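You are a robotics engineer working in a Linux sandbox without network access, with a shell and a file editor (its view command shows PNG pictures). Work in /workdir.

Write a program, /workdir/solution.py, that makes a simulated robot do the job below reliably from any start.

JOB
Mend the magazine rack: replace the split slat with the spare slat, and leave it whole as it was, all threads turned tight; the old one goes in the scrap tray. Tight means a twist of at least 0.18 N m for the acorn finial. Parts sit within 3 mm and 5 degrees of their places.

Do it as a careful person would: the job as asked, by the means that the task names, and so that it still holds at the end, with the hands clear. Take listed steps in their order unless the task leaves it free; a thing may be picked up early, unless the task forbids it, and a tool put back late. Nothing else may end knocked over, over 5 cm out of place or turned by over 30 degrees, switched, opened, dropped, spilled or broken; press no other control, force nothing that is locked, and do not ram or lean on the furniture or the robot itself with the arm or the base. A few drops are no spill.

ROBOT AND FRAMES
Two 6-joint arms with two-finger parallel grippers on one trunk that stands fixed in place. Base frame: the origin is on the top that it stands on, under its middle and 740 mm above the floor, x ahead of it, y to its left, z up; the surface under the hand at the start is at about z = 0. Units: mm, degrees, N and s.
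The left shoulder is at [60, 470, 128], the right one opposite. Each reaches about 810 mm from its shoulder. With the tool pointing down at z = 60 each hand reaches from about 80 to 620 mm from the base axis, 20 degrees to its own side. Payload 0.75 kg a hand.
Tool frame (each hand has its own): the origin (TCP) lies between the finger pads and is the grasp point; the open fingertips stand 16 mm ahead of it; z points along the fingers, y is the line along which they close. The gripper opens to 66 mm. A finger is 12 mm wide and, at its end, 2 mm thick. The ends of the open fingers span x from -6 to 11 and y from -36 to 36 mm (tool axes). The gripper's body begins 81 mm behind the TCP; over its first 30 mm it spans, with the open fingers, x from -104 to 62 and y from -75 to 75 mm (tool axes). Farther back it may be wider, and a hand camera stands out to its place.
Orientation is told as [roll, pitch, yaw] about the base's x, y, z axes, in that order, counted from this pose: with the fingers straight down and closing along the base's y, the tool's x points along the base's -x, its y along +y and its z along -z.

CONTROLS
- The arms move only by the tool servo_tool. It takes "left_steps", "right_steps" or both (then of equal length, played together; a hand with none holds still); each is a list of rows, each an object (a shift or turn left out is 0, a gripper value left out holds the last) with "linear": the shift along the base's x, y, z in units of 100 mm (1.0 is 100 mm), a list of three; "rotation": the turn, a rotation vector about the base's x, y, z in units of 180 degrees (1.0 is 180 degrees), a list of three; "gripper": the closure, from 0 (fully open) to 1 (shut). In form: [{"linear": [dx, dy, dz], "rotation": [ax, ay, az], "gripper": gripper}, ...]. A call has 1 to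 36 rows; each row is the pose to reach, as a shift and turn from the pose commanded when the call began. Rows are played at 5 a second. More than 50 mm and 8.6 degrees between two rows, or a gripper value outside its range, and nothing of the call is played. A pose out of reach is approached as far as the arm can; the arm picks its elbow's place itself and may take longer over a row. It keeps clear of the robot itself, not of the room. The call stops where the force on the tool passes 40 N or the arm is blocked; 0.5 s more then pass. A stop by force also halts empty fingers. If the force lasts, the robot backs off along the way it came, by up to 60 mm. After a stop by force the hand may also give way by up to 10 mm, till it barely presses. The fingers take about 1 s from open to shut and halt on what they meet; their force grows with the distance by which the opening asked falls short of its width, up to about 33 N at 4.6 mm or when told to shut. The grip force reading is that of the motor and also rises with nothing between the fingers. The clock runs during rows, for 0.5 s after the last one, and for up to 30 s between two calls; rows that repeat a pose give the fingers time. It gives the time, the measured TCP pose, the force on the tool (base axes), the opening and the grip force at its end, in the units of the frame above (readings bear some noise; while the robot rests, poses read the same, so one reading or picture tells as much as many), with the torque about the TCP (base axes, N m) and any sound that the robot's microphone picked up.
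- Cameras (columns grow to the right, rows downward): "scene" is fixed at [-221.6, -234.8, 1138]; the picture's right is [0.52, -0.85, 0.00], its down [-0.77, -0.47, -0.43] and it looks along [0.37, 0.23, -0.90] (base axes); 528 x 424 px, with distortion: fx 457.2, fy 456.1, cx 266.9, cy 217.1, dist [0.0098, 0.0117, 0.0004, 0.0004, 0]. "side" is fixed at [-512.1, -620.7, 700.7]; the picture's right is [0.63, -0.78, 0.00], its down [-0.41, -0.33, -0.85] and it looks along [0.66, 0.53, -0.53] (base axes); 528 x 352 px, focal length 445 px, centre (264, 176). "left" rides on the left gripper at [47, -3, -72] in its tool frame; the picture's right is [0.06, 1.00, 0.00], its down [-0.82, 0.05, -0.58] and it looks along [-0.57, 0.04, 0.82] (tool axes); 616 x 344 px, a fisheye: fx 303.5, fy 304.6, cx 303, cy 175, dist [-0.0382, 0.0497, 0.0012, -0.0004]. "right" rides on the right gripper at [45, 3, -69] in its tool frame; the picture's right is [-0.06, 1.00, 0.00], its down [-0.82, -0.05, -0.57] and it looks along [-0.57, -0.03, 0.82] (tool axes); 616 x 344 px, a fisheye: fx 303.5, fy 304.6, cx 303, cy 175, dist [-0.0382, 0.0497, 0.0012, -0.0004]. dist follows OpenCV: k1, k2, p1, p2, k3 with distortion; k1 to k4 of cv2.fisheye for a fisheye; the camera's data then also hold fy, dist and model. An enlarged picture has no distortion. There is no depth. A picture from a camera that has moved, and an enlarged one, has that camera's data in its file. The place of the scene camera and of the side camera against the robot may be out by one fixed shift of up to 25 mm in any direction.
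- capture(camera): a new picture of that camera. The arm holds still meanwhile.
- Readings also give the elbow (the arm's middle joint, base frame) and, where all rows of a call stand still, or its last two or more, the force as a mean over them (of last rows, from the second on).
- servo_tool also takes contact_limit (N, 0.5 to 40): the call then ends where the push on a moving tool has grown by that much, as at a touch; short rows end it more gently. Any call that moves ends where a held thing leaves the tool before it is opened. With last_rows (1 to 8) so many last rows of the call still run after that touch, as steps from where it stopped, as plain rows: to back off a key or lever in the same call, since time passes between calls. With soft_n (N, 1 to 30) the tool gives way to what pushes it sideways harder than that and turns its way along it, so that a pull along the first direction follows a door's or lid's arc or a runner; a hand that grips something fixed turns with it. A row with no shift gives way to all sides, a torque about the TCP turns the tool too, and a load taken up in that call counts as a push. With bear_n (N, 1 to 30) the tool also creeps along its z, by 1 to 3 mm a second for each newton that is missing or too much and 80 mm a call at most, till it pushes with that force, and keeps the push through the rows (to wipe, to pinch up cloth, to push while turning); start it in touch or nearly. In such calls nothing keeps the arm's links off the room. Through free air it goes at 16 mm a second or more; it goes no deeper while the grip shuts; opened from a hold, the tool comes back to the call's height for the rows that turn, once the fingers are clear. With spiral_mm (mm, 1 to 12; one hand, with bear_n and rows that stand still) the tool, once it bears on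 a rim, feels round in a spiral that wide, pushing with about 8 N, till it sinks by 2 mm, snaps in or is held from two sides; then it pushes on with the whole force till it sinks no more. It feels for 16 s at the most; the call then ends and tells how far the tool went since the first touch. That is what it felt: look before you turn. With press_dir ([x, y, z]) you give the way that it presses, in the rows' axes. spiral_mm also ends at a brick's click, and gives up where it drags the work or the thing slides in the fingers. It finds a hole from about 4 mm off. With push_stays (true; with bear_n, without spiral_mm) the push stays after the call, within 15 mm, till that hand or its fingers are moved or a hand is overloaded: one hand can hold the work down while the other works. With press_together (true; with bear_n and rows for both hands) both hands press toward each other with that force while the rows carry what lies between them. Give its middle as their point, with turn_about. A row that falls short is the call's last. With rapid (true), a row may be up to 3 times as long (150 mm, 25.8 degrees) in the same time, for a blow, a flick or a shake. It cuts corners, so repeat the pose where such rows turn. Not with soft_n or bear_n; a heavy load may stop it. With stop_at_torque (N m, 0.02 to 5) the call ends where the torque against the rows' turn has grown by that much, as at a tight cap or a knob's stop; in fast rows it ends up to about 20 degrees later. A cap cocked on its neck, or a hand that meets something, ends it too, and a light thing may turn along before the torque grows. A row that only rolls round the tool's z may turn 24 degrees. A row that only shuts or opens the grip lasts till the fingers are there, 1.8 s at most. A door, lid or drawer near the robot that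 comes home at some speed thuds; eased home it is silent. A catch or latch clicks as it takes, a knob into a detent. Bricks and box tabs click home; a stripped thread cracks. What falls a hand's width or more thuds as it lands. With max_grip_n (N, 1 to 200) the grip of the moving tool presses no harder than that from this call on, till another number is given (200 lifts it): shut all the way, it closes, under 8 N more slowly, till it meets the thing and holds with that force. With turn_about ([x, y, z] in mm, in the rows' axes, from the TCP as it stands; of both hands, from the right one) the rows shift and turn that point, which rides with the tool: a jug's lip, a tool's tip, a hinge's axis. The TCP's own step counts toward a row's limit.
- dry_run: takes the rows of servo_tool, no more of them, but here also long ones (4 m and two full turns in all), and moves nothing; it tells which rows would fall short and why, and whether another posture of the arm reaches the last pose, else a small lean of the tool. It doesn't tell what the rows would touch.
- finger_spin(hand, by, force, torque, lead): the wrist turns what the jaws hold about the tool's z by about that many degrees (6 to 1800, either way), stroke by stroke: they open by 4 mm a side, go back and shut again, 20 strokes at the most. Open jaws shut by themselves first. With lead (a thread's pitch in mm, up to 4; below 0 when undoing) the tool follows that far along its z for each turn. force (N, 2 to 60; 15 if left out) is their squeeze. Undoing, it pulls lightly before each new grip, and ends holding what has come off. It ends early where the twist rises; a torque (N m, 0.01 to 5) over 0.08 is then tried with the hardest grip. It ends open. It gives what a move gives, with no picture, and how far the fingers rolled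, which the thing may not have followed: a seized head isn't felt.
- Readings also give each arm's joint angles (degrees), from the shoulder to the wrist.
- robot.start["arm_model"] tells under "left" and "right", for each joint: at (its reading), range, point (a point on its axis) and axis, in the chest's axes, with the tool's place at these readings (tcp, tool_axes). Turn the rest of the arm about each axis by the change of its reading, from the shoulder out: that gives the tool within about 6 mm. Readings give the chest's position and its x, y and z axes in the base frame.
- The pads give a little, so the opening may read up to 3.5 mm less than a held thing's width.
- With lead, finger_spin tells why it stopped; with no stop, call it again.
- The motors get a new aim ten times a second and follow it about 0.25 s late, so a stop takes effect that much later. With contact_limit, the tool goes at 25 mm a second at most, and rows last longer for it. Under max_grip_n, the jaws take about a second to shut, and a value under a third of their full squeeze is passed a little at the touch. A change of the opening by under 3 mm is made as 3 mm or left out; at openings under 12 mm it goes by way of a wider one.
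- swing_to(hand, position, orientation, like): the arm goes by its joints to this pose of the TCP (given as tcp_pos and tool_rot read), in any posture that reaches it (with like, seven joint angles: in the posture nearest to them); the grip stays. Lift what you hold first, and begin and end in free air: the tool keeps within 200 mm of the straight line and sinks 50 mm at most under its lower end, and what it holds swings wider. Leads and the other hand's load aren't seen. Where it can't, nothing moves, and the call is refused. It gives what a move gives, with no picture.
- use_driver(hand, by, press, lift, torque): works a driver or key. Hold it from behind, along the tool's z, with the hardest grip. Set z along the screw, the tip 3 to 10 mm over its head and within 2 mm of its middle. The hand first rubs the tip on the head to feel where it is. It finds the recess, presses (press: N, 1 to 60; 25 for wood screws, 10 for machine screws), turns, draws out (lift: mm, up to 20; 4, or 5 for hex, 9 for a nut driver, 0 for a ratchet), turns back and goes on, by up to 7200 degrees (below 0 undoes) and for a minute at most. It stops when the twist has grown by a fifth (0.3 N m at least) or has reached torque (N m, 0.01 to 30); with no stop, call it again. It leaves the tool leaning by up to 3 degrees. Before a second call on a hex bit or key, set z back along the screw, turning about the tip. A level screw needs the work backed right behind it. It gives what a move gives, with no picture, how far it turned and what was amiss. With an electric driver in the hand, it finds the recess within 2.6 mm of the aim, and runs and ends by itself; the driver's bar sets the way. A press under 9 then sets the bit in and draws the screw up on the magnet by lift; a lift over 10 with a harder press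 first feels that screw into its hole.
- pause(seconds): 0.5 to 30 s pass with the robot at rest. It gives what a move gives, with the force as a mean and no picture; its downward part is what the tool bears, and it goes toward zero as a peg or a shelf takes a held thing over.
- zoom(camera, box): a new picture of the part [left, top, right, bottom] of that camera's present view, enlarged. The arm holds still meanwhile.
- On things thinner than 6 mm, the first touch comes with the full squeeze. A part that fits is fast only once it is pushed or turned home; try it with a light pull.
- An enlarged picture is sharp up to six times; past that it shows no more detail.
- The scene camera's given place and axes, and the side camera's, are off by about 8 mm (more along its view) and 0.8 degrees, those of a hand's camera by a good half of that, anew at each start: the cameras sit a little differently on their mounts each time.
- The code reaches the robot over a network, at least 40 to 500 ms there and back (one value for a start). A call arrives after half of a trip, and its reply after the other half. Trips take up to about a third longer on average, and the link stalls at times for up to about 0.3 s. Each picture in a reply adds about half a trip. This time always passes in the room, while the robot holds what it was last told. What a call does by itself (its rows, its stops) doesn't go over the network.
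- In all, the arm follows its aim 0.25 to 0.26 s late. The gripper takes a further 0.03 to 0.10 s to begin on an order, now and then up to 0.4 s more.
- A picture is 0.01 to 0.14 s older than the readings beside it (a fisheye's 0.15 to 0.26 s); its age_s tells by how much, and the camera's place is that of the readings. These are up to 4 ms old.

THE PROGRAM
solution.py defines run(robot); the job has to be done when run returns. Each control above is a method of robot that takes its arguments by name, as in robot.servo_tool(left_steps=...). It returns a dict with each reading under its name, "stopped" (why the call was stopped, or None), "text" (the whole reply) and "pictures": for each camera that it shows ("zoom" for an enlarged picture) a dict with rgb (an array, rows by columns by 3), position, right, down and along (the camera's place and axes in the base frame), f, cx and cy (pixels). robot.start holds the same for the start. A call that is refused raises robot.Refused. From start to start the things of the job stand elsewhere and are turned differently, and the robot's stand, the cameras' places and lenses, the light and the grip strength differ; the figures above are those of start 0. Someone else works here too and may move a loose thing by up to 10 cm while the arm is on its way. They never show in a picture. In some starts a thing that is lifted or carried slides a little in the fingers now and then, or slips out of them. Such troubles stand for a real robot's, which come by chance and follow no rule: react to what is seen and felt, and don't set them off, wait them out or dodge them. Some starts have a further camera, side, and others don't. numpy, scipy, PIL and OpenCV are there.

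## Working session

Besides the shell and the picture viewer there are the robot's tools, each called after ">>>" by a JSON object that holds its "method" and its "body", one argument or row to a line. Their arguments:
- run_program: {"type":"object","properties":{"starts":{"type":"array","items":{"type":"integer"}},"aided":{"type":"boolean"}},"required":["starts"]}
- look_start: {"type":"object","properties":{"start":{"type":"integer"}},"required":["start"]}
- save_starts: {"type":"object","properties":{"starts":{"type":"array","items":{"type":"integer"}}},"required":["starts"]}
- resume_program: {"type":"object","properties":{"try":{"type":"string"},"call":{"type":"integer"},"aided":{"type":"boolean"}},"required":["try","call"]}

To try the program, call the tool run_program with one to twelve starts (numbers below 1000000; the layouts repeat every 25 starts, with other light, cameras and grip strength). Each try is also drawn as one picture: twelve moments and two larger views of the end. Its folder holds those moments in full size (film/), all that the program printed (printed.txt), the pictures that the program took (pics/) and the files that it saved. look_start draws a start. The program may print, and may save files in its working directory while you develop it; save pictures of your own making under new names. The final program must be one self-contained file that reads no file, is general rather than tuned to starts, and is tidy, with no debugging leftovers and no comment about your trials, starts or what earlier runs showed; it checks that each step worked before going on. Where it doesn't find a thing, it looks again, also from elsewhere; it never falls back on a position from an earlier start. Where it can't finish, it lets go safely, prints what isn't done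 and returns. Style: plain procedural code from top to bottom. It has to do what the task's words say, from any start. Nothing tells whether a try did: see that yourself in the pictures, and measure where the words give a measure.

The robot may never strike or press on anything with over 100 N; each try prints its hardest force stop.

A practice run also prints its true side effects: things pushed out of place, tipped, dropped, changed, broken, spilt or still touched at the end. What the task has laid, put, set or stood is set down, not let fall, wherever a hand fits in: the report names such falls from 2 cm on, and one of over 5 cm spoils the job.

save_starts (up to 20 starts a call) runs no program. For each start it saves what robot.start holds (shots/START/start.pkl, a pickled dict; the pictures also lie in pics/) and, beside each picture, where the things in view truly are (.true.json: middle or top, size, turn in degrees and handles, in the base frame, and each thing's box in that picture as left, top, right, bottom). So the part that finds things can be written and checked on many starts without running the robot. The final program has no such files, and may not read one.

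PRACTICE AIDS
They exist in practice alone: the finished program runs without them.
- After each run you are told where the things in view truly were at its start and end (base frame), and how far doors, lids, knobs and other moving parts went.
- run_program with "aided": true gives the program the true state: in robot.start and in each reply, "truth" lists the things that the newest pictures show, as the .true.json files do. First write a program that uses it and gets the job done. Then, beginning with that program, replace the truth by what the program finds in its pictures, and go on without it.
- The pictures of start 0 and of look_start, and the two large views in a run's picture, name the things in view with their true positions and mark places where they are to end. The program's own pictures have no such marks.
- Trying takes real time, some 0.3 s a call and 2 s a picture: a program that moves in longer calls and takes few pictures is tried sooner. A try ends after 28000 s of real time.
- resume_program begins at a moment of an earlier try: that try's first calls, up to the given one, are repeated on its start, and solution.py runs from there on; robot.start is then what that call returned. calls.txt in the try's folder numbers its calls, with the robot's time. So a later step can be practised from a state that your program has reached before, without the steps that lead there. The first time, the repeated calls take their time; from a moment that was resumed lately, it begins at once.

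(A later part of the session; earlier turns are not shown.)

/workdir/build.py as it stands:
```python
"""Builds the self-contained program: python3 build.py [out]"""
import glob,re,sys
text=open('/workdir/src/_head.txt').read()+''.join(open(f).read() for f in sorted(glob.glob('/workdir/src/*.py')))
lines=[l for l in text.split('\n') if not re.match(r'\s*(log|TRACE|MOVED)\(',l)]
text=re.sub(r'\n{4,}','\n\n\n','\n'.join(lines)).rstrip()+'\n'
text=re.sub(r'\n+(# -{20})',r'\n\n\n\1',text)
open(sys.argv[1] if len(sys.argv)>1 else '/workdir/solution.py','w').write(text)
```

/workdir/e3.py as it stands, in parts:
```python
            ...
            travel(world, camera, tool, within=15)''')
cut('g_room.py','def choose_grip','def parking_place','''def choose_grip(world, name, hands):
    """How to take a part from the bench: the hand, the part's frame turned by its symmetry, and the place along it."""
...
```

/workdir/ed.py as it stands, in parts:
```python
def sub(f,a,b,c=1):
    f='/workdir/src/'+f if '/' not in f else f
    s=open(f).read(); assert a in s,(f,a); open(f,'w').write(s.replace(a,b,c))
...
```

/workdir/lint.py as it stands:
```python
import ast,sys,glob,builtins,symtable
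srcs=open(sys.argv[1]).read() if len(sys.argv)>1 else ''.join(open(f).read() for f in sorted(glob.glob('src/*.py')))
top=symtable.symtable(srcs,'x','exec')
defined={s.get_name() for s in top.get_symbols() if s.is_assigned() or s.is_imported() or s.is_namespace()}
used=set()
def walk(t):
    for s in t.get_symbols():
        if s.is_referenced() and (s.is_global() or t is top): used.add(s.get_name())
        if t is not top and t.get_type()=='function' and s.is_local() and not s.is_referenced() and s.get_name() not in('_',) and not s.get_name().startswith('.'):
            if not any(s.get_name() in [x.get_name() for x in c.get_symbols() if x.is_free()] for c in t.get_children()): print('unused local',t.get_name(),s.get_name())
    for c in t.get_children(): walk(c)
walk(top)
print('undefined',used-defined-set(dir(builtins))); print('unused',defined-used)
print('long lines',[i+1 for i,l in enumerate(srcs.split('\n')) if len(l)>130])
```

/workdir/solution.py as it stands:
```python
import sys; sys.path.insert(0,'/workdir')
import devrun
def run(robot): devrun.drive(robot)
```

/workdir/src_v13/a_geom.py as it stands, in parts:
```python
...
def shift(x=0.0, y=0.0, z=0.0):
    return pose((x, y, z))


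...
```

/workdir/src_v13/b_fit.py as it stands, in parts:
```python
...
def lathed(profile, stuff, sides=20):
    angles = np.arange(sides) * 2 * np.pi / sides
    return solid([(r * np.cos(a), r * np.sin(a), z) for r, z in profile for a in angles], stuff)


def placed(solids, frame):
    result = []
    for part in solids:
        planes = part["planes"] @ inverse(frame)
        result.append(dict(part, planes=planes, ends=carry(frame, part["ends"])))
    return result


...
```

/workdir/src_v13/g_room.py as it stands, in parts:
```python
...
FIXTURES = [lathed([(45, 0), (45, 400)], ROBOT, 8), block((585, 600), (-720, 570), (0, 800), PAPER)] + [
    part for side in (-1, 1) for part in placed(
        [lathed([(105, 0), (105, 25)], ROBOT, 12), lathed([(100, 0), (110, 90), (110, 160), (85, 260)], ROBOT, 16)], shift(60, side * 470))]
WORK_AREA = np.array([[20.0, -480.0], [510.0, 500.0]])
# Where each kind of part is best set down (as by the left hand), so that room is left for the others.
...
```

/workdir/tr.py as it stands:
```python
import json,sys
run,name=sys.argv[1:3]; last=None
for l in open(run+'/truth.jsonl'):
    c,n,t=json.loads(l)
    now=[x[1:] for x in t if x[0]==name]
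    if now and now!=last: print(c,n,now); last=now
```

```bash
cd /workdir && python3 tr.py runs/045_start121 "magazine rack" | sed -n 1,60p | awk 'NR>8' | head -40; sed -n 619,712p runs/045_start121/log.txt | grep "HOVER\|DOWN\|HOME\|END" | cut -c1-150; python3 tr.py runs/045_start121 "scrap tray"; grep "GAP\|STROKE\|HOVER\|DOWN\|TWIST" <(sed -n 1065,1299p runs/045_start121/log.txt) | cut -c1-140
```

```text
61 42 [[[209.0, 30.0, 125.0], -84.0, 0]]
62 42 [[[238.0, 29.0, 125.0], -81.0, 0]]
63 42 [[[251.0, 30.0, 125.0], -84.0, 0]]
65 45 [[[255.0, 31.0, 125.0], -82.0, 0]]
66 45 [[[257.0, 32.0, 125.0], -82.0, 0]]
67 48 [[[258.0, 32.0, 125.0], -82.0, 0]]
103 58 [[[257.0, 32.0, 125.0], -82.0, 0]]
107 58 [[[257.0, 31.0, 125.0], -82.0, 0]]
120 63 [[[258.0, 31.0, 125.0], -81.0, 0]]
125 63 [[[259.0, 32.0, 125.0], -81.0, 0]]
138 68 [[[258.0, 32.0, 125.0], -81.0, 0]]
139 68 [[[259.0, 32.0, 125.0], -81.0, 0]]
179 92 [[[259.0, 31.0, 125.0], -81.0, 0]]
182 92 [[[258.0, 31.0, 125.0], -81.0, 0]]
183 92 [[[258.0, 30.0, 125.0], -81.0, 0]]
196 97 [[[259.0, 29.0, 125.0], -81.0, 0]]
199 97 [[[259.0, 30.0, 125.0], -81.0, 0]]
200 97 [[[259.0, 29.0, 125.0], -81.0, 0]]
204 97 [[[258.0, 28.0, 125.0], -81.0, 0]]
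213 102 [[[258.0, 29.0, 125.0], -82.0, 0]]
214 102 [[[259.0, 28.0, 125.0], -82.0, 0]]
218 102 [[[260.0, 27.0, 125.0], -82.0, 0]]
308 160 [[[259.0, 27.0, 125.0], -82.0, 0]]
351 202 [[[260.0, 27.0, 125.0], -82.0, 0]]
430 249 [[[259.0, 27.0, 125.0], -82.0, 0]]
473 310 [[[259.0, 26.0, 125.0], -82.0, 0]]
478 331 [[[259.0, 25.0, 125.0], -82.0, 0]]
522 366 [[[259.0, 24.0, 125.0], -82.0, 0]]
527 374 [[[259.0, 23.0, 125.0], -82.0, 0]]
572 435 [[[260.0, 22.0, 125.0], -81.0, 0]]
577 456 [[[260.0, 21.0, 125.0], -81.0, 0]]
611 483 [[[260.0, 20.0, 125.0], -81.0, 0]]
616 491 [[[260.0, 19.0, 125.0], -81.0, 0]]
662 522 [[[260.0, 18.0, 125.0], -81.0, 0]]
665 522 [[[261.0, 18.0, 125.0], -81.0, 0]]
696 532 [[[262.0, 15.0, 125.0], -81.0, 0]]
706 537 [[[262.0, 16.0, 125.0], -81.0, 0]]
779 615 [[[262.0, 15.0, 125.0], -81.0, 0]]
784 620 [[[264.0, 18.0, 125.0], -81.0, 0]]
794 625 [[[264.0, 20.0, 125.0], -81.0, 0]]
END number 4 slat 0.55 0.0
END number 4 slat 0.42 0.0
HOVER [-0.14 -0.06  4.57 -0.97 -0.06  4.71]
END number 4 slat 0.35 0.0
DOWN [ -0.34   1.22 -11.14  -0.96   1.2  -14.47]
HOME [-0.7   0.99  3.7  -1.07  0.96  0.01]
1 0 [[[130.0, 260.0, 18.0], -90.0, 0]]
375 210 [[[130.0, 260.0, 17.0], -90.0, 0]]
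376 210 [[[130.0, 260.0, 18.0], -90.0, 0]]
HOVER [-0.15 -0.75  5.48 -0.15 -0.75  5.48]
DOWN [-0.07  0.01 -4.66 -0.07  0.01 -4.66]
STROKE 0 -149.2908866699919 [-0.07, 0.08, 0.03] None
GAP 5.7278046644459994 5.716957629120174
STROKE 1 -149.48361308945007 [-0.31, 0.38, 0.03] None
STROKE 2 -149.26568070794625 [-0.25, 0.35, 0.01] None
STROKE 3 -149.40405836370795 [-0.19, 0.47, 0.05] None
GAP 3.2243297880885855 3.1676507960247307
STROKE 4 -149.54417977046967 [-0.07, 0.06, 0.07] None
STROKE 5 -149.3269330275663 [-0.04, 0.31, 0.07] None
STROKE 6 -149.51292764011907 [-0.3, 0.31, 0.04] None
GAP 0.6745732460209632 0.49601011756115554
STROKE 7 -131.52089829034315 [0.21, 0.17, -0.25] stopped in row 25 (right hand): the torque grew by the amount asked; the commanded pose is 
GAP -0.28477150881787483 -0.1774237984373599
TWISTS [0.24 0.22 0.33 0.35 0.43]
```

```bash
cd /workdir && python3 build.py && python3 lint.py solution.py; wc solution.py; sed -n 1,30p solution.py; grep -n "log(\|TRACE\|MOVED\|truth\|open(\|pickle\|traceback" solution.py; awk 'length>130' solution.py | wc -l; grep -n "#" solution.py | grep -v "^[0-9]*:# ---" | cut -c1-170
```

```text
unused local block ys
unused local block zs
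unused local lathed angles
unused local fit stage
unused local fit own
unused local finger_solids opening
unused local edge_points spacing
unused local in_the_way name
unused local in_the_way back
unused local play first
unused local against_bench world
unused local against_bench points
unused local likeness unmasked
unused local likely_places world
unused local likely_places picture
unused local likely_places image
unused local likely_places score
unused local spot fallen
unused local obstacles without
unused local ways_to_take hand
unused local working_leeway world
unused local working_leeway racks
unused local home_places world
unused local places_clear_of world
unused local places_clear_of hand
unused local places_clear_of name
unused local places_clear_of tool
unused local look picture
unused local blemishes zs
unused local look_on_rack points
unused local look_on_rack pictures
unused local watch y
unused local watch heights
undefined set()
unused {'side', 'run'}
long lines [1122]
  2140  13046 102604 solution.py
"""Mends the magazine rack.

The rack is slid to where both arms reach the side with the split slat. The finials, the top rail and the slats
above the split one are taken off and stood on the bench, the split slat is laid in the scrap tray, the spare one
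and all the rest are fitted, the finials are turned tight, and the rack is slid back.

Things are placed by fitting their outlines to pictures. While one hand feeds a part in, the other one watches.
"""
import cv2
import numpy as np
from scipy.ndimage import gaussian_filter1d
from scipy.spatial import ConvexHull
from scipy.spatial.transform import Rotation


# ---------------------------------------------------------------- poses (4 x 4, mm and degrees)

X, Y, Z = np.eye(3)
FINGERS_DOWN = np.diag([-1.0, 1.0, -1.0])


def turn(vector):
    return cv2.Rodrigues(np.radians(np.asarray(vector, float)))[0]


def turn_of(matrix):
    return Rotation.from_matrix(matrix[:3, :3]).as_rotvec(degrees=True)


def pose(place=(0, 0, 0), axes=None):
132:    return np.log(colours(picture) + 14) @ SHADES
1
120:# From the logarithms of red, green and blue to brightness, redness and yellowness.
230:# Typical brightness, redness and yellowness of each stuff, against the bench.
347:# A slat's frame has its origin in the middle, y along it and z up; so has the rail's.
353:# Each kind of bar as its middle and its two ends.
355:# A finial's frame has its origin in the middle of its foot.
363:# The leaflet leans back on a stand; its frame has its origin under the middle of its lower edge.
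366:# The rack's frame has its origin on the bench, under the middle of the side that comes apart; x points
367:# to the other side.
391:# Where each part that comes off belongs, from the first to come off to the last.
421:# How a part that has fallen over lies in its level frame; a finial rocks either way from this on its round head.
425:# For each form of thing: one convex solid that holds it, the height of its origin when it is on the
426:# bench, and the flat patches (frame, half width, half length) by whose colour it is spotted.
440:# The opening that the fingers read on each form of part, and the height of the grip over its origin.
451:# Every uncertain quantity (an arm's errors, a camera's mount, a thing's pose) is a frame of six numbers
452:# that hangs on a parent. One Kalman filter holds them all, so each picture improves all that it bears on.
643:# What one picture cannot tell: at best, and of a bar that is seen end on from the hand that holds it.
725:# A joint comes to rest behind its command, by an amount that depends on the way it last went. The rows
726:# are led by that lag (first row: going down, second row: going up), which is learnt as the arm moves.
958:# For each stuff, the least and the most brightness, redness and yellowness against the lit bench.
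961:# How much of its outline has to show, and how strongly its colour, before a thing counts as found.
993:    if stuff == ASH:  # Pale wood loses its colour in strong light.
1119:# The trunk, the wall behind the bench, and the feet of the arms.
1124:# Where each kind of part is best set down (as by the left hand), so that room is left for the others.
1186:    if form(name) == "fallen finial":  # The fingers point toward its foot, so that it can be stood up.
1191:    if form(name) == "fallen slat":  # The middle is left for the other hand.
1315:# Places (as for the left hand), yaws and leans from which a hand's camera overlooks the bench.
1546:    for height, slack in ((35, 11), (0, 60), (None, 60)):  # From close by, the end of a bar shows poorly.
1696:# By how much a seated part seems to lie off its seat, in the rack's axes (as when the left hand holds it).
1708:    if form(name) == "slat":  # One that leans in the mouth of its grooves is pushed upright by the fingers.
```

```bash
cd /workdir && python3 - <<'EOF'
import sys; sys.path.insert(0,'/workdir')
from ed import *
sub('g_room.py','''    part for side in (-1, 1) for part in placed(
        [lathed([(105, 0), (105, 25)], ROBOT, 12), lathed([(100, 0), (110, 90), (110, 160), (85, 260)], ROBOT, 16)], shift(60, side * 470))]
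''','''    part for side in (-1, 1) for part in placed(ARM_FOOT, shift(60, side * 470))]
''')
sub('g_room.py','''# The trunk, the wall behind''','''ARM_FOOT = [lathed([(105, 0), (105, 25)], ROBOT, 12), lathed([(100, 0), (110, 90), (110, 160), (85, 260)], ROBOT, 16)]
# The trunk, the wall behind''')
EOF
python3 build.py && python3 lint.py solution.py | tail -3 && python3 -c "import solution" && cp solution.py final_v3.py && rm -rf src_v13 && cp -r src src_v13
```

```text
undefined set()
unused {'run', 'side', 'ARM_FOOT'}
long lines []
```

>>> {"method": "run_program", "body": {
  "starts": [1000,1001,1002,1003,1004,1005,1006,1007,1008,1009,1010,1011]
}}

```text
start 1000: the program ran to its end; ended at 1426 s after 837 calls; force stops 0; side effects: none; picture: runs/046_start1000/film.png
truly, at the start (base frame, mm): ash slat middle [78.0, -50.0, 56.0], turned -90.0 degrees; ash slat middle [78.0, -50.0, 81.0], turned -90.0 degrees; spare slat middle [106.0, -298.0, 12.0], turned -3.0 degrees; ash slat middle [78.0, -50.0, 131.0], turned -90.0 degrees; ash slat middle [78.0, -50.0, 156.0], turned -90.0 degrees; ash slat middle [78.0, -50.0, 181.0], turned -90.0 degrees; top rail middle [78.0, -50.0, 204.0], turned -90.0 degrees; acorn finial middle [78.0, 86.0, 231.0], turned -90.0 degrees; acorn finial middle [78.0, -186.0, 231.0], turned -90.0 degrees; split slat middle [78.0, -50.0, 106.0], turned -90.0 degrees; scrap top [130.0, 260.0, 4.0], turned -90.0 degrees; leaflet middle [432.0, -390.0, 133.0], turned -105.0 degrees; magazine rack middle [141.0, -50.0, 125.0], turned -90.0 degrees; carpenter pencil middle [539.0, 457.0, 4.0], turned -84.0 degrees; scrap tray middle [130.0, 260.0, 18.0], turned -90.0 degrees
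truly, at the end (base frame, mm): ash slat middle [77.0, -52.0, 56.0], turned -90.0 degrees; ash slat middle [77.0, -52.0, 81.0], turned -90.0 degrees; spare slat middle [77.0, -52.0, 106.0], turned -90.0 degrees; ash slat middle [77.0, -52.0, 131.0], turned -90.0 degrees; ash slat middle [77.0, -52.0, 156.0], turned -90.0 degrees; ash slat middle [77.0, -52.0, 181.0], turned -90.0 degrees; top rail middle [77.0, -53.0, 204.0], turned -90.0 degrees; acorn finial middle [78.0, 84.0, 231.0], turned 157.0 degrees; acorn finial middle [76.0, -188.0, 231.0], turned -13.0 degrees; split slat middle [125.0, 260.0, 16.0], turned 180.0 degrees; scrap top [130.0, 260.0, 4.0], turned -90.0 degrees; leaflet middle [432.0, -390.0, 133.0], turned -105.0 degrees; scrap tray middle [130.0, 260.0, 18.0], turned -90.0 degrees; magazine rack middle [140.0, -52.0, 125.0], turned -90.0 degrees; carpenter pencil middle [539.0, 457.0, 4.0], turned -84.0 degrees
The rack is mended.

start 1001: the program ran to its end; ended at 1607 s after 807 calls; force stops 0; side effects: none; picture: runs/046_start1001/film.png
truly, at the start (base frame, mm): ash slat middle [78.0, -50.0, 56.0], turned -90.0 degrees; ash slat middle [78.0, -50.0, 81.0], turned -90.0 degrees; spare slat middle [122.0, -318.0, 12.0], turned -22.0 degrees; ash slat middle [78.0, -50.0, 131.0], turned -90.0 degrees; ash slat middle [78.0, -50.0, 156.0], turned -90.0 degrees; ash slat middle [78.0, -50.0, 181.0], turned -90.0 degrees; top rail middle [78.0, -50.0, 204.0], turned -90.0 degrees; acorn finial middle [78.0, 86.0, 231.0], turned -90.0 degrees; acorn finial middle [78.0, -186.0, 231.0], turned -90.0 degrees; split slat middle [78.0, -50.0, 106.0], turned -90.0 degrees; scrap top [130.0, 260.0, 4.0],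 turned -90.0 degrees; leaflet middle [445.0, -363.0, 133.0], turned -84.0 degrees; magazine rack middle [141.0, -50.0, 125.0], turned -90.0 degrees; carpenter pencil middle [539.0, 457.0, 4.0], turned -84.0 degrees; scrap tray middle [130.0, 260.0, 18.0], turned -90.0 degrees
truly, at the end (base frame, mm): ash slat middle [76.0, -49.0, 56.0], turned -90.0 degrees; ash slat middle [76.0, -49.0, 81.0], turned -90.0 degrees; spare slat middle [76.0, -49.0, 106.0], turned -90.0 degrees; ash slat middle [76.0, -50.0, 131.0], turned -90.0 degrees; ash slat middle [76.0, -50.0, 156.0], turned -90.0 degrees; ash slat middle [76.0, -50.0, 181.0], turned -90.0 degrees; top rail middle [76.0, -50.0, 204.0], turned -90.0 degrees; acorn finial middle [76.0, 87.0, 231.0], turned 157.0 degrees; acorn finial middle [76.0, -185.0, 231.0], turned -43.0 degrees; split slat middle [130.0, 265.0, 16.0], turned 180.0 degrees; scrap top [130.0, 260.0, 4.0], turned -90.0 degrees; leaflet middle [445.0, -363.0, 133.0], turned -84.0 degrees; scrap tray middle [130.0, 260.0, 18.0], turned -90.0 degrees; magazine rack middle [139.0, -49.0, 125.0], turned -90.0 degrees; carpenter pencil middle [539.0, 457.0, 4.0], turned -84.0 degrees
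The rack is mended.

start 1002: the program ran to its end; ended at 1559 s after 799 calls; force stops 0; side effects: none; picture: runs/046_start1002/film.png
truly, at the start (base frame, mm): ash slat middle [78.0, -50.0, 56.0], turned -90.0 degrees; ash slat middle [78.0, -50.0, 81.0], turned -90.0 degrees; spare slat middle [140.0, -295.0, 12.0], turned 5.0 degrees; ash slat middle [78.0, -50.0, 131.0], turned -90.0 degrees; ash slat middle [78.0, -50.0, 156.0], turned -90.0 degrees; ash slat middle [78.0, -50.0, 181.0], turned -90.0 degrees; top rail middle [78.0, -50.0, 204.0], turned -90.0 degrees; acorn finial middle [78.0, 86.0, 231.0], turned -90.0 degrees; acorn finial middle [78.0, -186.0, 231.0], turned -90.0 degrees; split slat middle [78.0, -50.0, 106.0], turned -90.0 degrees; scrap top [130.0, 260.0, 4.0], turned -90.0 degrees; leaflet middle [469.0, -336.0, 133.0], turned -91.0 degrees; magazine rack middle [141.0, -50.0, 125.0], turned -90.0 degrees; carpenter pencil middle [539.0, 457.0, 4.0], turned -84.0 degrees; scrap tray middle [130.0, 260.0, 18.0], turned -90.0 degrees
truly, at the end (base frame, mm): ash slat middle [77.0, -49.0, 56.0], turned -90.0 degrees; ash slat middle [77.0, -50.0, 81.0], turned -90.0 degrees; spare slat middle [77.0, -49.0, 106.0], turned -90.0 degrees; ash slat middle [77.0, -50.0, 131.0], turned -90.0 degrees; ash slat middle [78.0, -50.0, 156.0], turned -90.0 degrees; ash slat middle [77.0, -50.0, 181.0], turned -90.0 degrees; top rail middle [78.0, -50.0, 204.0], turned -90.0 degrees; acorn finial middle [77.0, 86.0, 231.0], turned 156.0 degrees; acorn finial middle [77.0, -186.0, 231.0], turned -131.0 degrees; split slat middle [131.0, 257.0, 16.0], turned 179.0 degrees; scrap top [130.0, 260.0, 4.0], turned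 -90.0 degrees; leaflet middle [469.0, -336.0, 133.0], turned -91.0 degrees; scrap tray middle [130.0, 260.0, 18.0], turned -90.0 degrees; magazine rack middle [140.0, -50.0, 125.0], turned -90.0 degrees
The rack is mended.

start 1003: the program ran to its end; ended at 1355 s after 802 calls; force stops 0; side effects: none; picture: runs/046_start1003/film.png
truly, at the start (base frame, mm): ash slat middle [78.0, -50.0, 56.0], turned -90.0 degrees; ash slat middle [78.0, -50.0, 81.0], turned -90.0 degrees; spare slat middle [122.0, -317.0, 12.0], turned -175.0 degrees; ash slat middle [78.0, -50.0, 131.0], turned -90.0 degrees; ash slat middle [78.0, -50.0, 156.0], turned -90.0 degrees; ash slat middle [78.0, -50.0, 181.0], turned -90.0 degrees; top rail middle [78.0, -50.0, 204.0], turned -90.0 degrees; acorn finial middle [78.0, 86.0, 231.0], turned -90.0 degrees; acorn finial middle [78.0, -186.0, 231.0], turned -90.0 degrees; split slat middle [78.0, -50.0, 106.0], turned -90.0 degrees; scrap top [130.0, 260.0, 4.0], turned -90.0 degrees; leaflet middle [458.0, -313.0, 133.0], turned -94.0 degrees; magazine rack middle [141.0, -50.0, 125.0], turned -90.0 degrees; carpenter pencil middle [539.0, 457.0, 4.0], turned -84.0 degrees; scrap tray middle [130.0, 260.0, 18.0], turned -90.0 degrees
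truly, at the end (base frame, mm): ash slat middle [78.0, -52.0, 56.0], turned -90.0 degrees; ash slat middle [78.0, -52.0, 81.0], turned -90.0 degrees; spare slat middle [78.0, -52.0, 106.0], turned 90.0 degrees; ash slat middle [78.0, -52.0, 131.0], turned -90.0 degrees; ash slat middle [78.0, -52.0, 156.0], turned -90.0 degrees; ash slat middle [78.0, -52.0, 181.0], turned -90.0 degrees; top rail middle [78.0, -53.0, 204.0], turned -90.0 degrees; acorn finial middle [79.0, 84.0, 231.0], turned -146.0 degrees; acorn finial middle [77.0, -188.0, 231.0], turned -44.0 degrees; split slat middle [128.0, 260.0, 16.0], turned 180.0 degrees; scrap top [130.0, 260.0, 4.0], turned -90.0 degrees; leaflet middle [458.0, -313.0, 133.0], turned -94.0 degrees; scrap tray middle [130.0, 260.0, 18.0], turned -90.0 degrees; magazine rack middle [141.0, -52.0, 125.0], turned -90.0 degrees
The rack is mended.

start 1004: the program ran to its end; ended at 1564 s after 825 calls; force stops 0; side effects: none; picture: runs/046_start1004/film.png
truly, at the start (base frame, mm): ash slat middle [78.0, -100.0, 56.0], turned -90.0 degrees; ash slat middle [78.0, -100.0, 81.0], turned -90.0 degrees; spare slat middle [75.0, -330.0, 12.0], turned -169.0 degrees; ash slat middle [78.0, -100.0, 131.0], turned -90.0 degrees; ash slat middle [78.0, -100.0, 156.0], turned -90.0 degrees; ash slat middle [78.0, -100.0, 181.0], turned -90.0 degrees; top rail middle [78.0, -100.0, 204.0], turned -90.0 degrees; acorn finial middle [78.0, 36.0, 231.0], turned -90.0 degrees; acorn finial middle [78.0, -236.0, 231.0], turned -90.0 degrees; split slat middle [78.0, -100.0, 106.0], turned -90.0 degrees; scrap top [130.0, 210.0, 4.0], turned -90.0 degrees; leaflet middle [475.0, -359.0, 133.0],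 turned -93.0 degrees; magazine rack middle [141.0, -100.0, 125.0], turned -90.0 degrees; carpenter pencil middle [539.0, 407.0, 4.0], turned -84.0 degrees
truly, at the end (base frame, mm): ash slat middle [77.0, -101.0, 56.0], turned -90.0 degrees; ash slat middle [77.0, -100.0, 81.0], turned -90.0 degrees; spare slat middle [77.0, -100.0, 106.0], turned 90.0 degrees; ash slat middle [77.0, -101.0, 131.0], turned -90.0 degrees; ash slat middle [77.0, -101.0, 156.0], turned -90.0 degrees; ash slat middle [77.0, -101.0, 181.0], turned -90.0 degrees; top rail middle [77.0, -101.0, 204.0], turned -91.0 degrees; acorn finial middle [78.0, 35.0, 231.0], turned 168.0 degrees; acorn finial middle [76.0, -237.0, 231.0], turned 63.0 degrees; split slat middle [129.0, 215.0, 16.0], turned 180.0 degrees; scrap top [130.0, 210.0, 4.0], turned -90.0 degrees; leaflet middle [475.0, -359.0, 133.0], turned -93.0 degrees; magazine rack middle [140.0, -101.0, 125.0], turned -90.0 degrees; scrap tray middle [130.0, 210.0, 18.0], turned -90.0 degrees; carpenter pencil middle [539.0, 407.0, 4.0], turned -84.0 degrees
The rack is mended.

start 1005: the program ran to its end; ended at 1575 s after 787 calls; force stops 0; side effects: none; picture: runs/046_start1005/film.png
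truly, at the start (base frame, mm): ash slat middle [128.0, -100.0, 56.0], turned -90.0 degrees; ash slat middle [128.0, -100.0, 81.0], turned -90.0 degrees; spare slat middle [261.0, -442.0, 12.0], turned 71.0 degrees; ash slat middle [128.0, -100.0, 131.0], turned -90.0 degrees; ash slat middle [128.0, -100.0, 156.0], turned -90.0 degrees; ash slat middle [128.0, -100.0, 181.0], turned -90.0 degrees; top rail middle [128.0, -100.0, 204.0], turned -90.0 degrees; acorn finial middle [128.0, 36.0, 231.0], turned -90.0 degrees; acorn finial middle [128.0, -236.0, 231.0], turned -90.0 degrees; split slat middle [128.0, -100.0, 106.0], turned -90.0 degrees; scrap top [180.0, 210.0, 4.0], turned -90.0 degrees; leaflet middle [484.0, -344.0, 133.0], turned -82.0 degrees; magazine rack middle [191.0, -100.0, 125.0], turned -90.0 degrees; scrap tray middle [180.0, 210.0, 18.0], turned -90.0 degrees; carpenter pencil middle [589.0, 407.0, 4.0], turned -84.0 degrees
truly, at the end (base frame, mm): ash slat middle [127.0, -101.0, 56.0], turned -90.0 degrees; ash slat middle [127.0, -101.0, 81.0], turned -90.0 degrees; spare slat middle [127.0, -101.0, 106.0], turned -90.0 degrees; ash slat middle [127.0, -101.0, 131.0], turned -90.0 degrees; ash slat middle [127.0, -101.0, 156.0], turned -90.0 degrees; ash slat middle [127.0, -101.0, 181.0], turned -90.0 degrees; top rail middle [128.0, -102.0, 204.0], turned -90.0 degrees; acorn finial middle [128.0, 35.0, 231.0], turned 158.0 degrees; acorn finial middle [126.0, -237.0, 231.0], turned -15.0 degrees; split slat middle [181.0, 220.0, 16.0], turned 180.0 degrees; scrap top [180.0, 210.0, 4.0], turned -90.0 degrees; leaflet middle [484.0, -344.0, 133.0], turned -82.0 degrees; scrap tray middle [180.0, 210.0, 18.0], turned -90.0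 degrees; magazine rack middle [190.0, -101.0, 125.0], turned -90.0 degrees
The rack is mended.

start 1006: the program ran to its end; ended at 1243 s after 758 calls; force stops 0; side effects: none; picture: runs/046_start1006/film.png
truly, at the start (base frame, mm): ash slat middle [78.0, -50.0, 56.0], turned -90.0 degrees; ash slat middle [78.0, -50.0, 81.0], turned -90.0 degrees; spare slat middle [82.0, -309.0, 12.0], turned -167.0 degrees; ash slat middle [78.0, -50.0, 131.0], turned -90.0 degrees; ash slat middle [78.0, -50.0, 156.0], turned -90.0 degrees; ash slat middle [78.0, -50.0, 181.0], turned -90.0 degrees; top rail middle [78.0, -50.0, 204.0], turned -90.0 degrees; acorn finial middle [78.0, 86.0, 231.0], turned -90.0 degrees; acorn finial middle [78.0, -186.0, 231.0], turned -90.0 degrees; split slat middle [78.0, -50.0, 106.0], turned -90.0 degrees; scrap top [130.0, 260.0, 4.0], turned -90.0 degrees; leaflet middle [459.0, -442.0, 133.0], turned -84.0 degrees; magazine rack middle [141.0, -50.0, 125.0], turned -90.0 degrees; carpenter pencil middle [539.0, 457.0, 4.0], turned -84.0 degrees; scrap tray middle [130.0, 260.0, 18.0], turned -90.0 degrees
truly, at the end (base frame, mm): ash slat middle [79.0, -50.0, 56.0], turned -90.0 degrees; ash slat middle [79.0, -50.0, 81.0], turned -90.0 degrees; spare slat middle [79.0, -50.0, 106.0], turned 90.0 degrees; ash slat middle [79.0, -51.0, 131.0], turned -90.0 degrees; ash slat middle [79.0, -51.0, 156.0], turned -90.0 degrees; ash slat middle [79.0, -50.0, 181.0], turned -90.0 degrees; top rail middle [79.0, -51.0, 204.0], turned -90.0 degrees; acorn finial middle [79.0, 86.0, 231.0], turned 154.0 degrees; acorn finial middle [78.0, -186.0, 231.0], turned -4.0 degrees; split slat middle [128.0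, 260.0, 16.0], turned 180.0 degrees; scrap top [130.0, 260.0, 4.0], turned -90.0 degrees; leaflet middle [459.0, -442.0, 133.0], turned -84.0 degrees; scrap tray middle [130.0, 260.0, 18.0], turned -90.0 degrees; magazine rack middle [142.0, -51.0, 125.0], turned -90.0 degrees
The rack is mended.

start 1007: the program ran to its end; ended at 1239 s after 759 calls; force stops 0; side effects: none; picture: runs/046_start1007/film.png
truly, at the start (base frame, mm): ash slat middle [128.0, -50.0, 56.0], turned -90.0 degrees; ash slat middle [128.0, -50.0, 81.0], turned -90.0 degrees; spare slat middle [192.0, -315.0, 12.0], turned 172.0 degrees; ash slat middle [128.0, -50.0, 131.0], turned -90.0 degrees; ash slat middle [128.0, -50.0, 156.0], turned -90.0 degrees; ash slat middle [128.0, -50.0, 181.0], turned -90.0 degrees; top rail middle [128.0, -50.0, 204.0], turned -90.0 degrees; acorn finial middle [128.0, 86.0, 231.0], turned -90.0 degrees; acorn finial middle [128.0, -186.0, 231.0], turned -90.0 degrees; split slat middle [128.0, -50.0, 106.0], turned -90.0 degrees; scrap top [180.0, 260.0, 4.0], turned -90.0 degrees; leaflet middle [496.0, -335.0, 133.0], turned -79.0 degrees; magazine rack middle [191.0, -50.0, 125.0], turned -90.0 degrees; scrap tray middle [180.0, 260.0, 18.0], turned -90.0 degrees
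truly, at the end (base frame, mm): ash slat middle [128.0, -50.0, 56.0], turned -90.0 degrees; ash slat middle [128.0, -50.0, 81.0], turned -90.0 degrees; spare slat middle [128.0, -50.0, 106.0], turned 90.0 degrees; ash slat middle [128.0, -50.0, 131.0], turned -90.0 degrees; ash slat middle [128.0, -50.0, 156.0], turned -90.0 degrees; ash slat middle [128.0, -50.0, 181.0], turned -90.0 degrees; top rail middle [128.0, -51.0, 204.0], turned -90.0 degrees; acorn finial middle [128.0, 86.0, 231.0], turned -19.0 degrees; acorn finial middle [128.0, -186.0, 231.0], turned -161.0 degrees; split slat middle [179.0, 260.0, 16.0], turned 180.0 degrees; scrap top [180.0, 260.0, 4.0], turned -90.0 degrees; leaflet middle [496.0, -335.0, 133.0], turned -79.0 degrees; scrap tray middle [180.0, 260.0, 18.0], turned -90.0 degrees; magazine rack middle [191.0, -50.0, 125.0], turned -90.0 degrees
The rack is mended.

start 1008: the program ran to its end; ended at 1293 s after 744 calls; force stops 0; side effects: none; picture: runs/046_start1008/film.png
truly, at the start (base frame, mm): ash slat middle [128.0, -50.0, 56.0], turned -90.0 degrees; ash slat middle [128.0, -50.0, 81.0], turned -90.0 degrees; spare slat middle [248.0, -274.0, 12.0], turned 168.0 degrees; ash slat middle [128.0, -50.0, 131.0], turned -90.0 degrees; ash slat middle [128.0, -50.0, 156.0], turned -90.0 degrees; ash slat middle [128.0, -50.0, 181.0], turned -90.0 degrees; top rail middle [128.0, -50.0, 204.0], turned -90.0 degrees; acorn finial middle [128.0, 86.0, 231.0], turned -90.0 degrees; acorn finial middle [128.0, -186.0, 231.0], turned -90.0 degrees; split slat middle [128.0, -50.0, 106.0], turned -90.0 degrees; scrap top [180.0, 260.0, 4.0], turned -90.0 degrees; magazine rack middle [191.0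, -50.0, 125.0], turned -90.0 degrees; scrap tray middle [180.0, 260.0, 18.0], turned -90.0 degrees; leaflet middle [520.0, -453.0, 133.0], turned -89.0 degrees
truly, at the end (base frame, mm): ash slat middle [129.0, -50.0, 56.0], turned -90.0 degrees; ash slat middle [129.0, -50.0, 81.0], turned -90.0 degrees; spare slat middle [129.0, -50.0, 106.0], turned 90.0 degrees; ash slat middle [129.0, -50.0, 131.0], turned -90.0 degrees; ash slat middle [129.0, -50.0, 156.0], turned -90.0 degrees; ash slat middle [129.0, -50.0, 181.0], turned -90.0 degrees; top rail middle [129.0, -51.0, 204.0], turned -91.0 degrees; acorn finial middle [130.0, 86.0, 231.0], turned 164.0 degrees; acorn finial middle [128.0, -186.0, 231.0], turned 71.0 degrees; split slat middle [179.0, 259.0, 16.0], turned 179.0 degrees; scrap top [180.0, 260.0, 4.0], turned -90.0 degrees; scrap tray middle [180.0, 260.0, 18.0], turned -90.0 degrees; leaflet middle [520.0, -453.0, 133.0], turned -89.0 degrees; magazine rack middle [192.0, -50.0, 125.0], turned -90.0 degrees
The rack is mended.

start 1009: the program ran to its end; ended at 1214 s after 580 calls; force stops 0; side effects: wr frame was pushed out of place; picture: runs/046_start1009/film.png
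truly, at the start (base frame, mm): ash slat middle [128.0, -100.0, 56.0], turned -90.0 degrees; ash slat middle [128.0, -100.0, 81.0], turned -90.0 degrees; spare slat middle [323.0, -295.0, 12.0], turned -86.0 degrees; ash slat middle [128.0, -100.0, 131.0], turned -90.0 degrees; ash slat middle [128.0, -100.0, 156.0], turned -90.0 degrees; ash slat middle [128.0, -100.0, 181.0], turned -90.0 degrees; top rail middle [128.0, -100.0, 204.0], turned -90.0 degrees; acorn finial middle [128.0, 36.0, 231.0], turned -90.0 degrees; acorn finial middle [128.0, -236.0, 231.0], turned -90.0 degrees; split slat middle [128.0, -100.0, 106.0], turned -90.0 degrees; scrap top [180.0, 210.0, 4.0], turned -90.0 degrees; magazine rack middle [191.0, -100.0, 125.0], turned -90.0 degrees; leaflet middle [492.0, -476.0, 133.0], turned -100.0 degrees
truly, at the end (base frame, mm): ash slat middle [195.0, -24.0, 56.0], turned -91.0 degrees; ash slat middle [195.0, -24.0, 81.0], turned -91.0 degrees; spare slat middle [342.0, -373.0, 12.0], turned -91.0 degrees; ash slat middle [195.0, -24.0, 131.0], turned -91.0 degrees; ash slat middle [195.0, -24.0, 156.0], turned -91.0 degrees; ash slat middle [195.0, -24.0, 181.0], turned -91.0 degrees; top rail middle [248.0, -12.0, 190.0], turned -98.0 degrees; acorn finial middle [403.0, 255.0, 19.0], turned 143.0 degrees; acorn finial middle [432.0, -205.0, 19.0], turned 105.0 degrees; split slat middle [195.0, -24.0, 106.0], turned -91.0 degrees; scrap top [180.0, 210.0, 4.0], turned -90.0 degrees; leaflet middle [492.0, -476.0, 133.0], turned -100.0 degrees; scrap tray middle [180.0, 210.0, 18.0], turned -90.0 degrees; magazine rack middle [258.0, -25.0, 125.0], turned -91.0 degrees
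Trying to take off the top rail: the top rail slipped out of the fingers
Trying to take off the top rail: the top rail was not found
Trying to take off the top rail: the top rail was not found
Trying to take off the top rail: the top rail was not found
Trying to take off the top rail: the top rail was not found
Trying to take off the top rail: the top rail was not found
Trying to take off the top rail: the top rail was not found
Trying to take off the top rail: the top rail was not found
Not done: take off the top rail; take off the number 6 slat; take off the number 5 slat; take off the number 4 slat; lay the split slat in the scrap tray; fit the spare slat; fit the number 4 slat; fit the number 5 slat; fit the number 6 slat; fit the top rail; fit the left finial; fit the right finial; slide the rack back

start 1010: the program ran to its end; ended at 1380 s after 785 calls; force stops 0; side effects: none; picture: runs/046_start1010/film.png
truly, at the start (base frame, mm): ash slat middle [128.0, -100.0, 56.0], turned -90.0 degrees; ash slat middle [128.0, -100.0, 81.0], turned -90.0 degrees; spare slat middle [116.0, -340.0, 12.0], turned -4.0 degrees; ash slat middle [128.0, -100.0, 131.0], turned -90.0 degrees; ash slat middle [128.0, -100.0, 156.0], turned -90.0 degrees; ash slat middle [128.0, -100.0, 181.0], turned -90.0 degrees; top rail middle [128.0, -100.0, 204.0], turned -90.0 degrees; acorn finial middle [128.0, 36.0, 231.0], turned -90.0 degrees; acorn finial middle [128.0, -236.0, 231.0], turned -90.0 degrees; split slat middle [128.0, -100.0, 106.0], turned -90.0 degrees; scrap top [180.0, 210.0, 4.0], turned -90.0 degrees; leaflet middle [416.0, -369.0, 133.0], turned -96.0 degrees; magazine rack middle [191.0, -100.0, 125.0], turned -90.0 degrees
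truly, at the end (base frame, mm): ash slat middle [127.0, -100.0, 56.0], turned -90.0 degrees; ash slat middle [127.0, -100.0, 81.0], turned -90.0 degrees; spare slat middle [128.0, -100.0, 106.0], turned -90.0 degrees; ash slat middle [128.0, -100.0, 131.0], turned -90.0 degrees; ash slat middle [128.0, -100.0, 156.0], turned -90.0 degrees; ash slat middle [128.0, -100.0, 181.0], turned -90.0 degrees; top rail middle [128.0, -101.0, 204.0], turned -90.0 degrees; acorn finial middle [127.0, 36.0, 231.0], turned 153.0 degrees; acorn finial middle [128.0, -236.0, 231.0], turned -52.0 degrees; split slat middle [180.0, 222.0, 16.0], turned -180.0 degrees; scrap top [180.0, 210.0, 4.0], turned -90.0 degrees; leaflet middle [416.0, -369.0, 133.0], turned -96.0 degrees; magazine rack middle [190.0, -100.0, 125.0], turned -90.0 degrees; scrap tray middle [180.0, 210.0, 18.0], turned -90.0 degrees
The rack is mended.

start 1011: the program ran to its end; ended at 1280 s after 801 calls; force stops 0; side effects: none; picture: runs/046_start1011/film.png
truly, at the start (base frame, mm): ash slat middle [128.0, -100.0, 56.0], turned -90.0 degrees; ash slat middle [128.0, -100.0, 81.0], turned -90.0 degrees; spare slat middle [104.0, -324.0, 12.0], turned 180.0 degrees; ash slat middle [128.0, -100.0, 131.0], turned -90.0 degrees; ash slat middle [128.0, -100.0, 156.0], turned -90.0 degrees; ash slat middle [128.0, -100.0, 181.0], turned -90.0 degrees; top rail middle [128.0, -100.0, 204.0], turned -90.0 degrees; acorn finial middle [128.0, 36.0, 231.0], turned -90.0 degrees; acorn finial middle [128.0, -236.0, 231.0], turned -90.0 degrees; split slat middle [128.0, -100.0, 106.0], turned -90.0 degrees; scrap top [180.0, 210.0, 4.0], turned -90.0 degrees; magazine rack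 middle [191.0, -100.0, 125.0], turned -90.0 degrees; leaflet middle [424.0, -514.0, 133.0], turned -93.0 degrees
truly, at the end (base frame, mm): ash slat middle [126.0, -101.0, 56.0], turned -90.0 degrees; ash slat middle [126.0, -101.0, 81.0], turned -90.0 degrees; spare slat middle [127.0, -101.0, 106.0], turned 90.0 degrees; ash slat middle [127.0, -102.0, 131.0], turned -90.0 degrees; ash slat middle [127.0, -102.0, 156.0], turned -90.0 degrees; ash slat middle [127.0, -102.0, 181.0], turned -90.0 degrees; top rail middle [127.0, -102.0, 204.0], turned -90.0 degrees; acorn finial middle [126.0, 35.0, 231.0], turned 149.0 degrees; acorn finial middle [127.0, -237.0, 231.0], turned 28.0 degrees; split slat middle [178.0, 223.0, 16.0], turned -180.0 degrees; scrap top [180.0, 210.0, 4.0], turned -90.0 degrees; leaflet middle [424.0, -514.0, 133.0], turned -93.0 degrees; magazine rack middle [189.0, -101.0, 125.0], turned -90.0 degrees; scrap tray middle [180.0, 210.0, 18.0], turned -90.0 degrees
The rack is mended.
```

```bash
cd /workdir; ls runs/046_start1009 runs/046_start1009/pics | head -20; ls runs/046_start1009/pics | wc -l; sed -n 225,275p runs/046_start1009/calls.txt | cut -c1-110
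```

```text
runs/046_start1009:
calls.txt
film
film.png
pics
printed.txt
solution.py

runs/046_start1009/pics:
000_left.json
000_left.png
000_right.json
000_right.png
000_scene.json
000_scene.png
000_side.json
000_side.png
001_scene.json
001_scene.png
002_scene.json
374
225 449.7 s servo_tool
226 451.7 s servo_tool
227 452.0 s capture
228 456.9 s servo_tool
229 458.3 s servo_tool
230 464.5 s servo_tool
231 465.7 s servo_tool
232 466.9 s servo_tool
233 467.2 s capture
234 469.3 s servo_tool
235 470.7 s servo_tool
236 471.0 s capture
237 472.9 s servo_tool
238 475.1 s servo_tool
239 475.4 s capture
240 480.8 s servo_tool
241 482.6 s pause
242 484.2 s servo_tool
243 488.9 s servo_tool
244 490.1 s servo_tool
245 494.3 s servo_tool
246 494.6 s capture
247 497.2 s servo_tool
248 498.6 s servo_tool
249 498.9 s capture
250 501.0 s servo_tool
251 502.2 s servo_tool
252 506.6 s servo_tool
253 506.9 s capture
254 507.6 s capture
255 508.0 s capture
256 514.6 s servo_tool
257 515.9 s servo_tool
258 519.5 s servo_tool
259 519.8 s capture
260 521.5 s servo_tool
261 524.7 s servo_tool
262 525.0 s capture
263 526.7 s servo_tool
264 534.8 s servo_tool
265 535.1 s capture
266 536.7 s servo_tool
267 541.0 s servo_tool
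268 541.3 s capture
269 542.9 s servo_tool
270 547.5 s servo_tool
271 547.8 s capture
272 551.3 s servo_tool
273 552.5 s servo_tool
274 558.1 s servo_tool
275 558.4 s capture
```

View /workdir/runs/046_start1009/film.png

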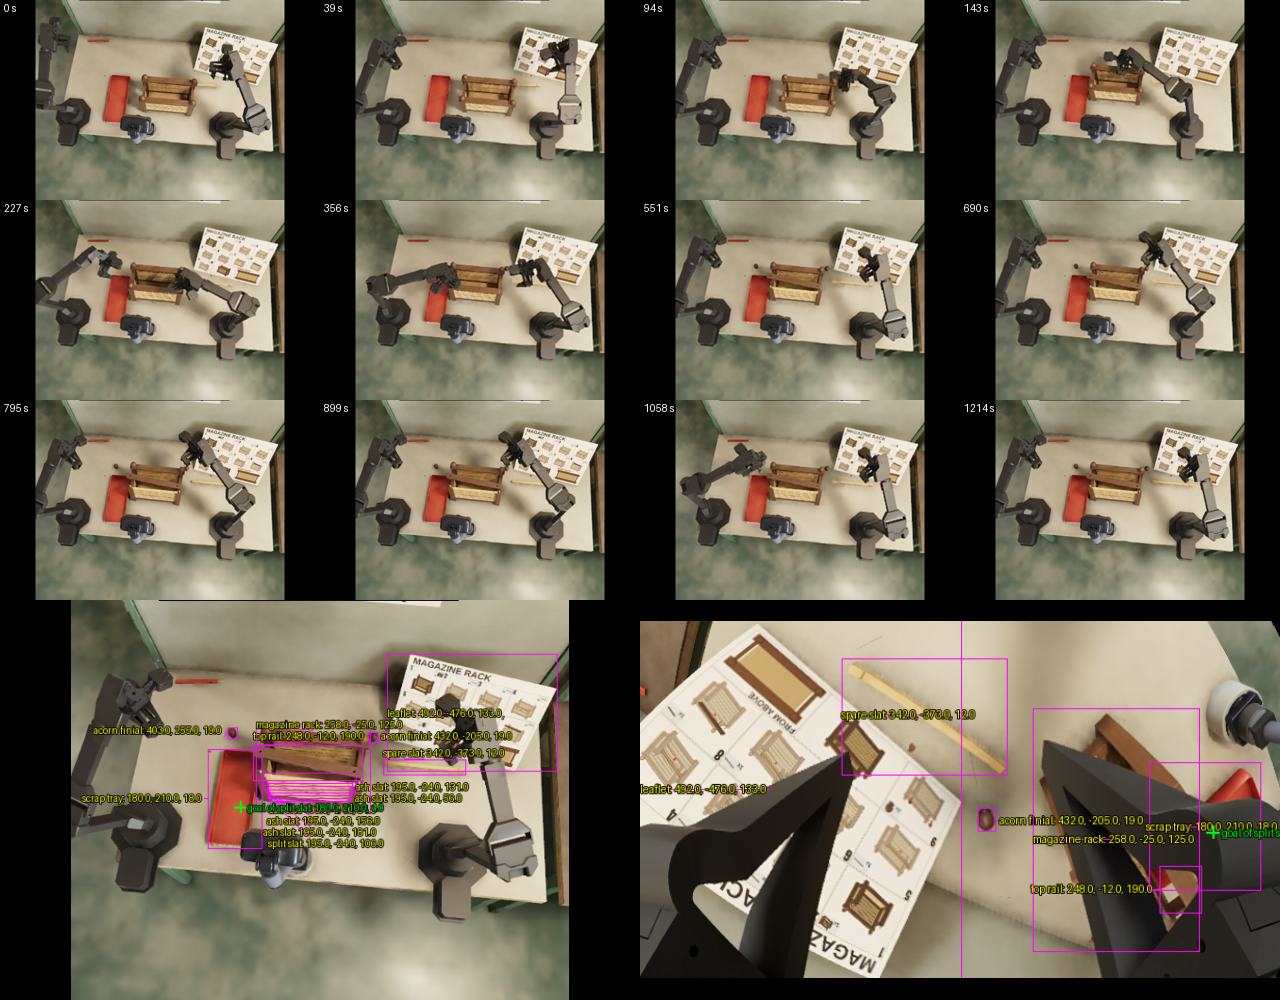

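```bash
cd /workdir && cat > t42.py <<'EOF'
import glob,re
n=0
for f in sorted(glob.glob('runs/0[234]*/log.txt')):
    r=int(f[5:8])
    if r in (30,31,33,34,36,38,39,40,42,43) or r<23: continue
    n+=1
    t=open(f).read()
    for m in re.finditer(r'Traceback.*?\n(RuntimeError: [^\n]*)',t,re.S):
        if 'slipped' in m.group(1) or 'slid' in m.group(1):
            st=[s for s in re.findall(r', in (\w+)',m.group(0)) if s not in('persist','move','drive','<module>')]
            print(f[5:-8],m.group(1)[18:-25],'>'.join(st))
print(n)
EOF
python3 t42.py; cat sl.py | head -30
```

```text
028_start10 top rail s take_off>park>set_down>travel>reach
028_start10 top rail s take_off>take>take_from_bench>reach
028_start10 top rail s take_off>take>take_from_bench>reach
028_start16  refit>bring_rack_into_reach>slide_rack>drag
029_start21 top rail s refit>fit_bar>enter>travel>reach
029_start26  put_rack_back>slide_rack>drag
029_start26  put_rack_back>slide_rack>drag
029_start26  put_rack_back>slide_rack>drag
029_start26  put_rack_back>slide_rack>drag
029_start26  put_rack_back>slide_rack>drag
029_start26  put_rack_back>slide_rack>drag
029_start26  put_rack_back>slide_rack>drag
029_start26  put_rack_back>slide_rack>drag
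035_start56 number 4 slat s take_off>park>set_down>travel>reach
037_start61 number 4 sla refit>fit_bar>enter
037_start61 number 4 sla refit>fit_bar>enter
037_start61 number 5 sla refit>fit_bar>enter
037_start61 number 5 sla refit>fit_bar>enter
037_start61 number 5 sla refit>fit_bar>enter
037_start61 number 5 sla refit>fit_bar>enter
037_start61 number 6 sla refit>fit_bar>enter
037_start61 number 6 sla refit>fit_bar>enter
037_start61 number 6 sla refit>fit_bar>enter
037_start61 number 6 sla refit>fit_bar>enter
037_start61 number 6 sla refit>fit_bar>enter
037_start61 number 6 sla refit>fit_bar>enter
037_start61 number 6 sla refit>fit_bar>enter
037_start61 number 6 sla refit>fit_bar>enter
037_start63 top rail s take_off>park>set_down>travel>reach
037_start65 spare slat s refit>fit_bar>enter>travel>reach
037_start65 number 4 sla refit>fit_bar>enter
041_start73 top rail s take_off>take>take_bar
041_start74 top rail s take_off>park>set_down>travel>reach
041_start85 number 6 slat s take_off>take>take_bar
044_start68 number 4 slat s take_off>park>set_down>travel>reach
045_start110 top rail s take_off>park>set_down>travel>reach
045_start110 number 5 slat s take_off>take>take_bar
045_start110 top rail s refit>fit_bar>enter>travel>reach
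045_start121 number 5 slat s take_off>take>take_bar
045_start121 number 5 slat s take_off>take>take_bar
101
import re,glob,sys,numpy as np
for f in sorted(sum([glob.glob('runs/%s_start*/log.txt'%r) for r in sys.argv[1:]],[])):
    holder=None;out=[];since=0;step=0;n=0
    for l in open(f):
        m=re.match(r'=== STEP (\d+)',l)
        if m: step=int(m[1])
        m=re.match(r'mv \d+ (\w) .* o ([\d.]+)',l)
        if m and (9<float(m[2])<13 or 24<float(m[2])<33):
            if holder!=m[1]: n=0
            holder=m[1]
        elif m and m[1]==holder: holder=None
        if l.startswith('DOWN'): n=99
        m=re.match(r'  see (\d+) (\w+) camera f(\d+) (.*) share ([\d.]+) n (\d+) step \[(.*?)\] sur ([\d.]+)',l)
        if m and holder and m[4].split()[-1] in('slat','rail','finial') and m[2][0]==holder and m[3]=='303':
            n+=1
            s=np.array(m[7].split(),float)
            if n<=2 and (abs(s[2])>2.5 or abs(s[3])>3 or 'REJ' in l): out.append('%d#%s %s %s %s%s'%(step,m[1],m[4][-8:],m[5],s[1:4].round(1),'REJ'*('REJ' in l)))
    print(f.split('/')[1],'; '.join(out))
```

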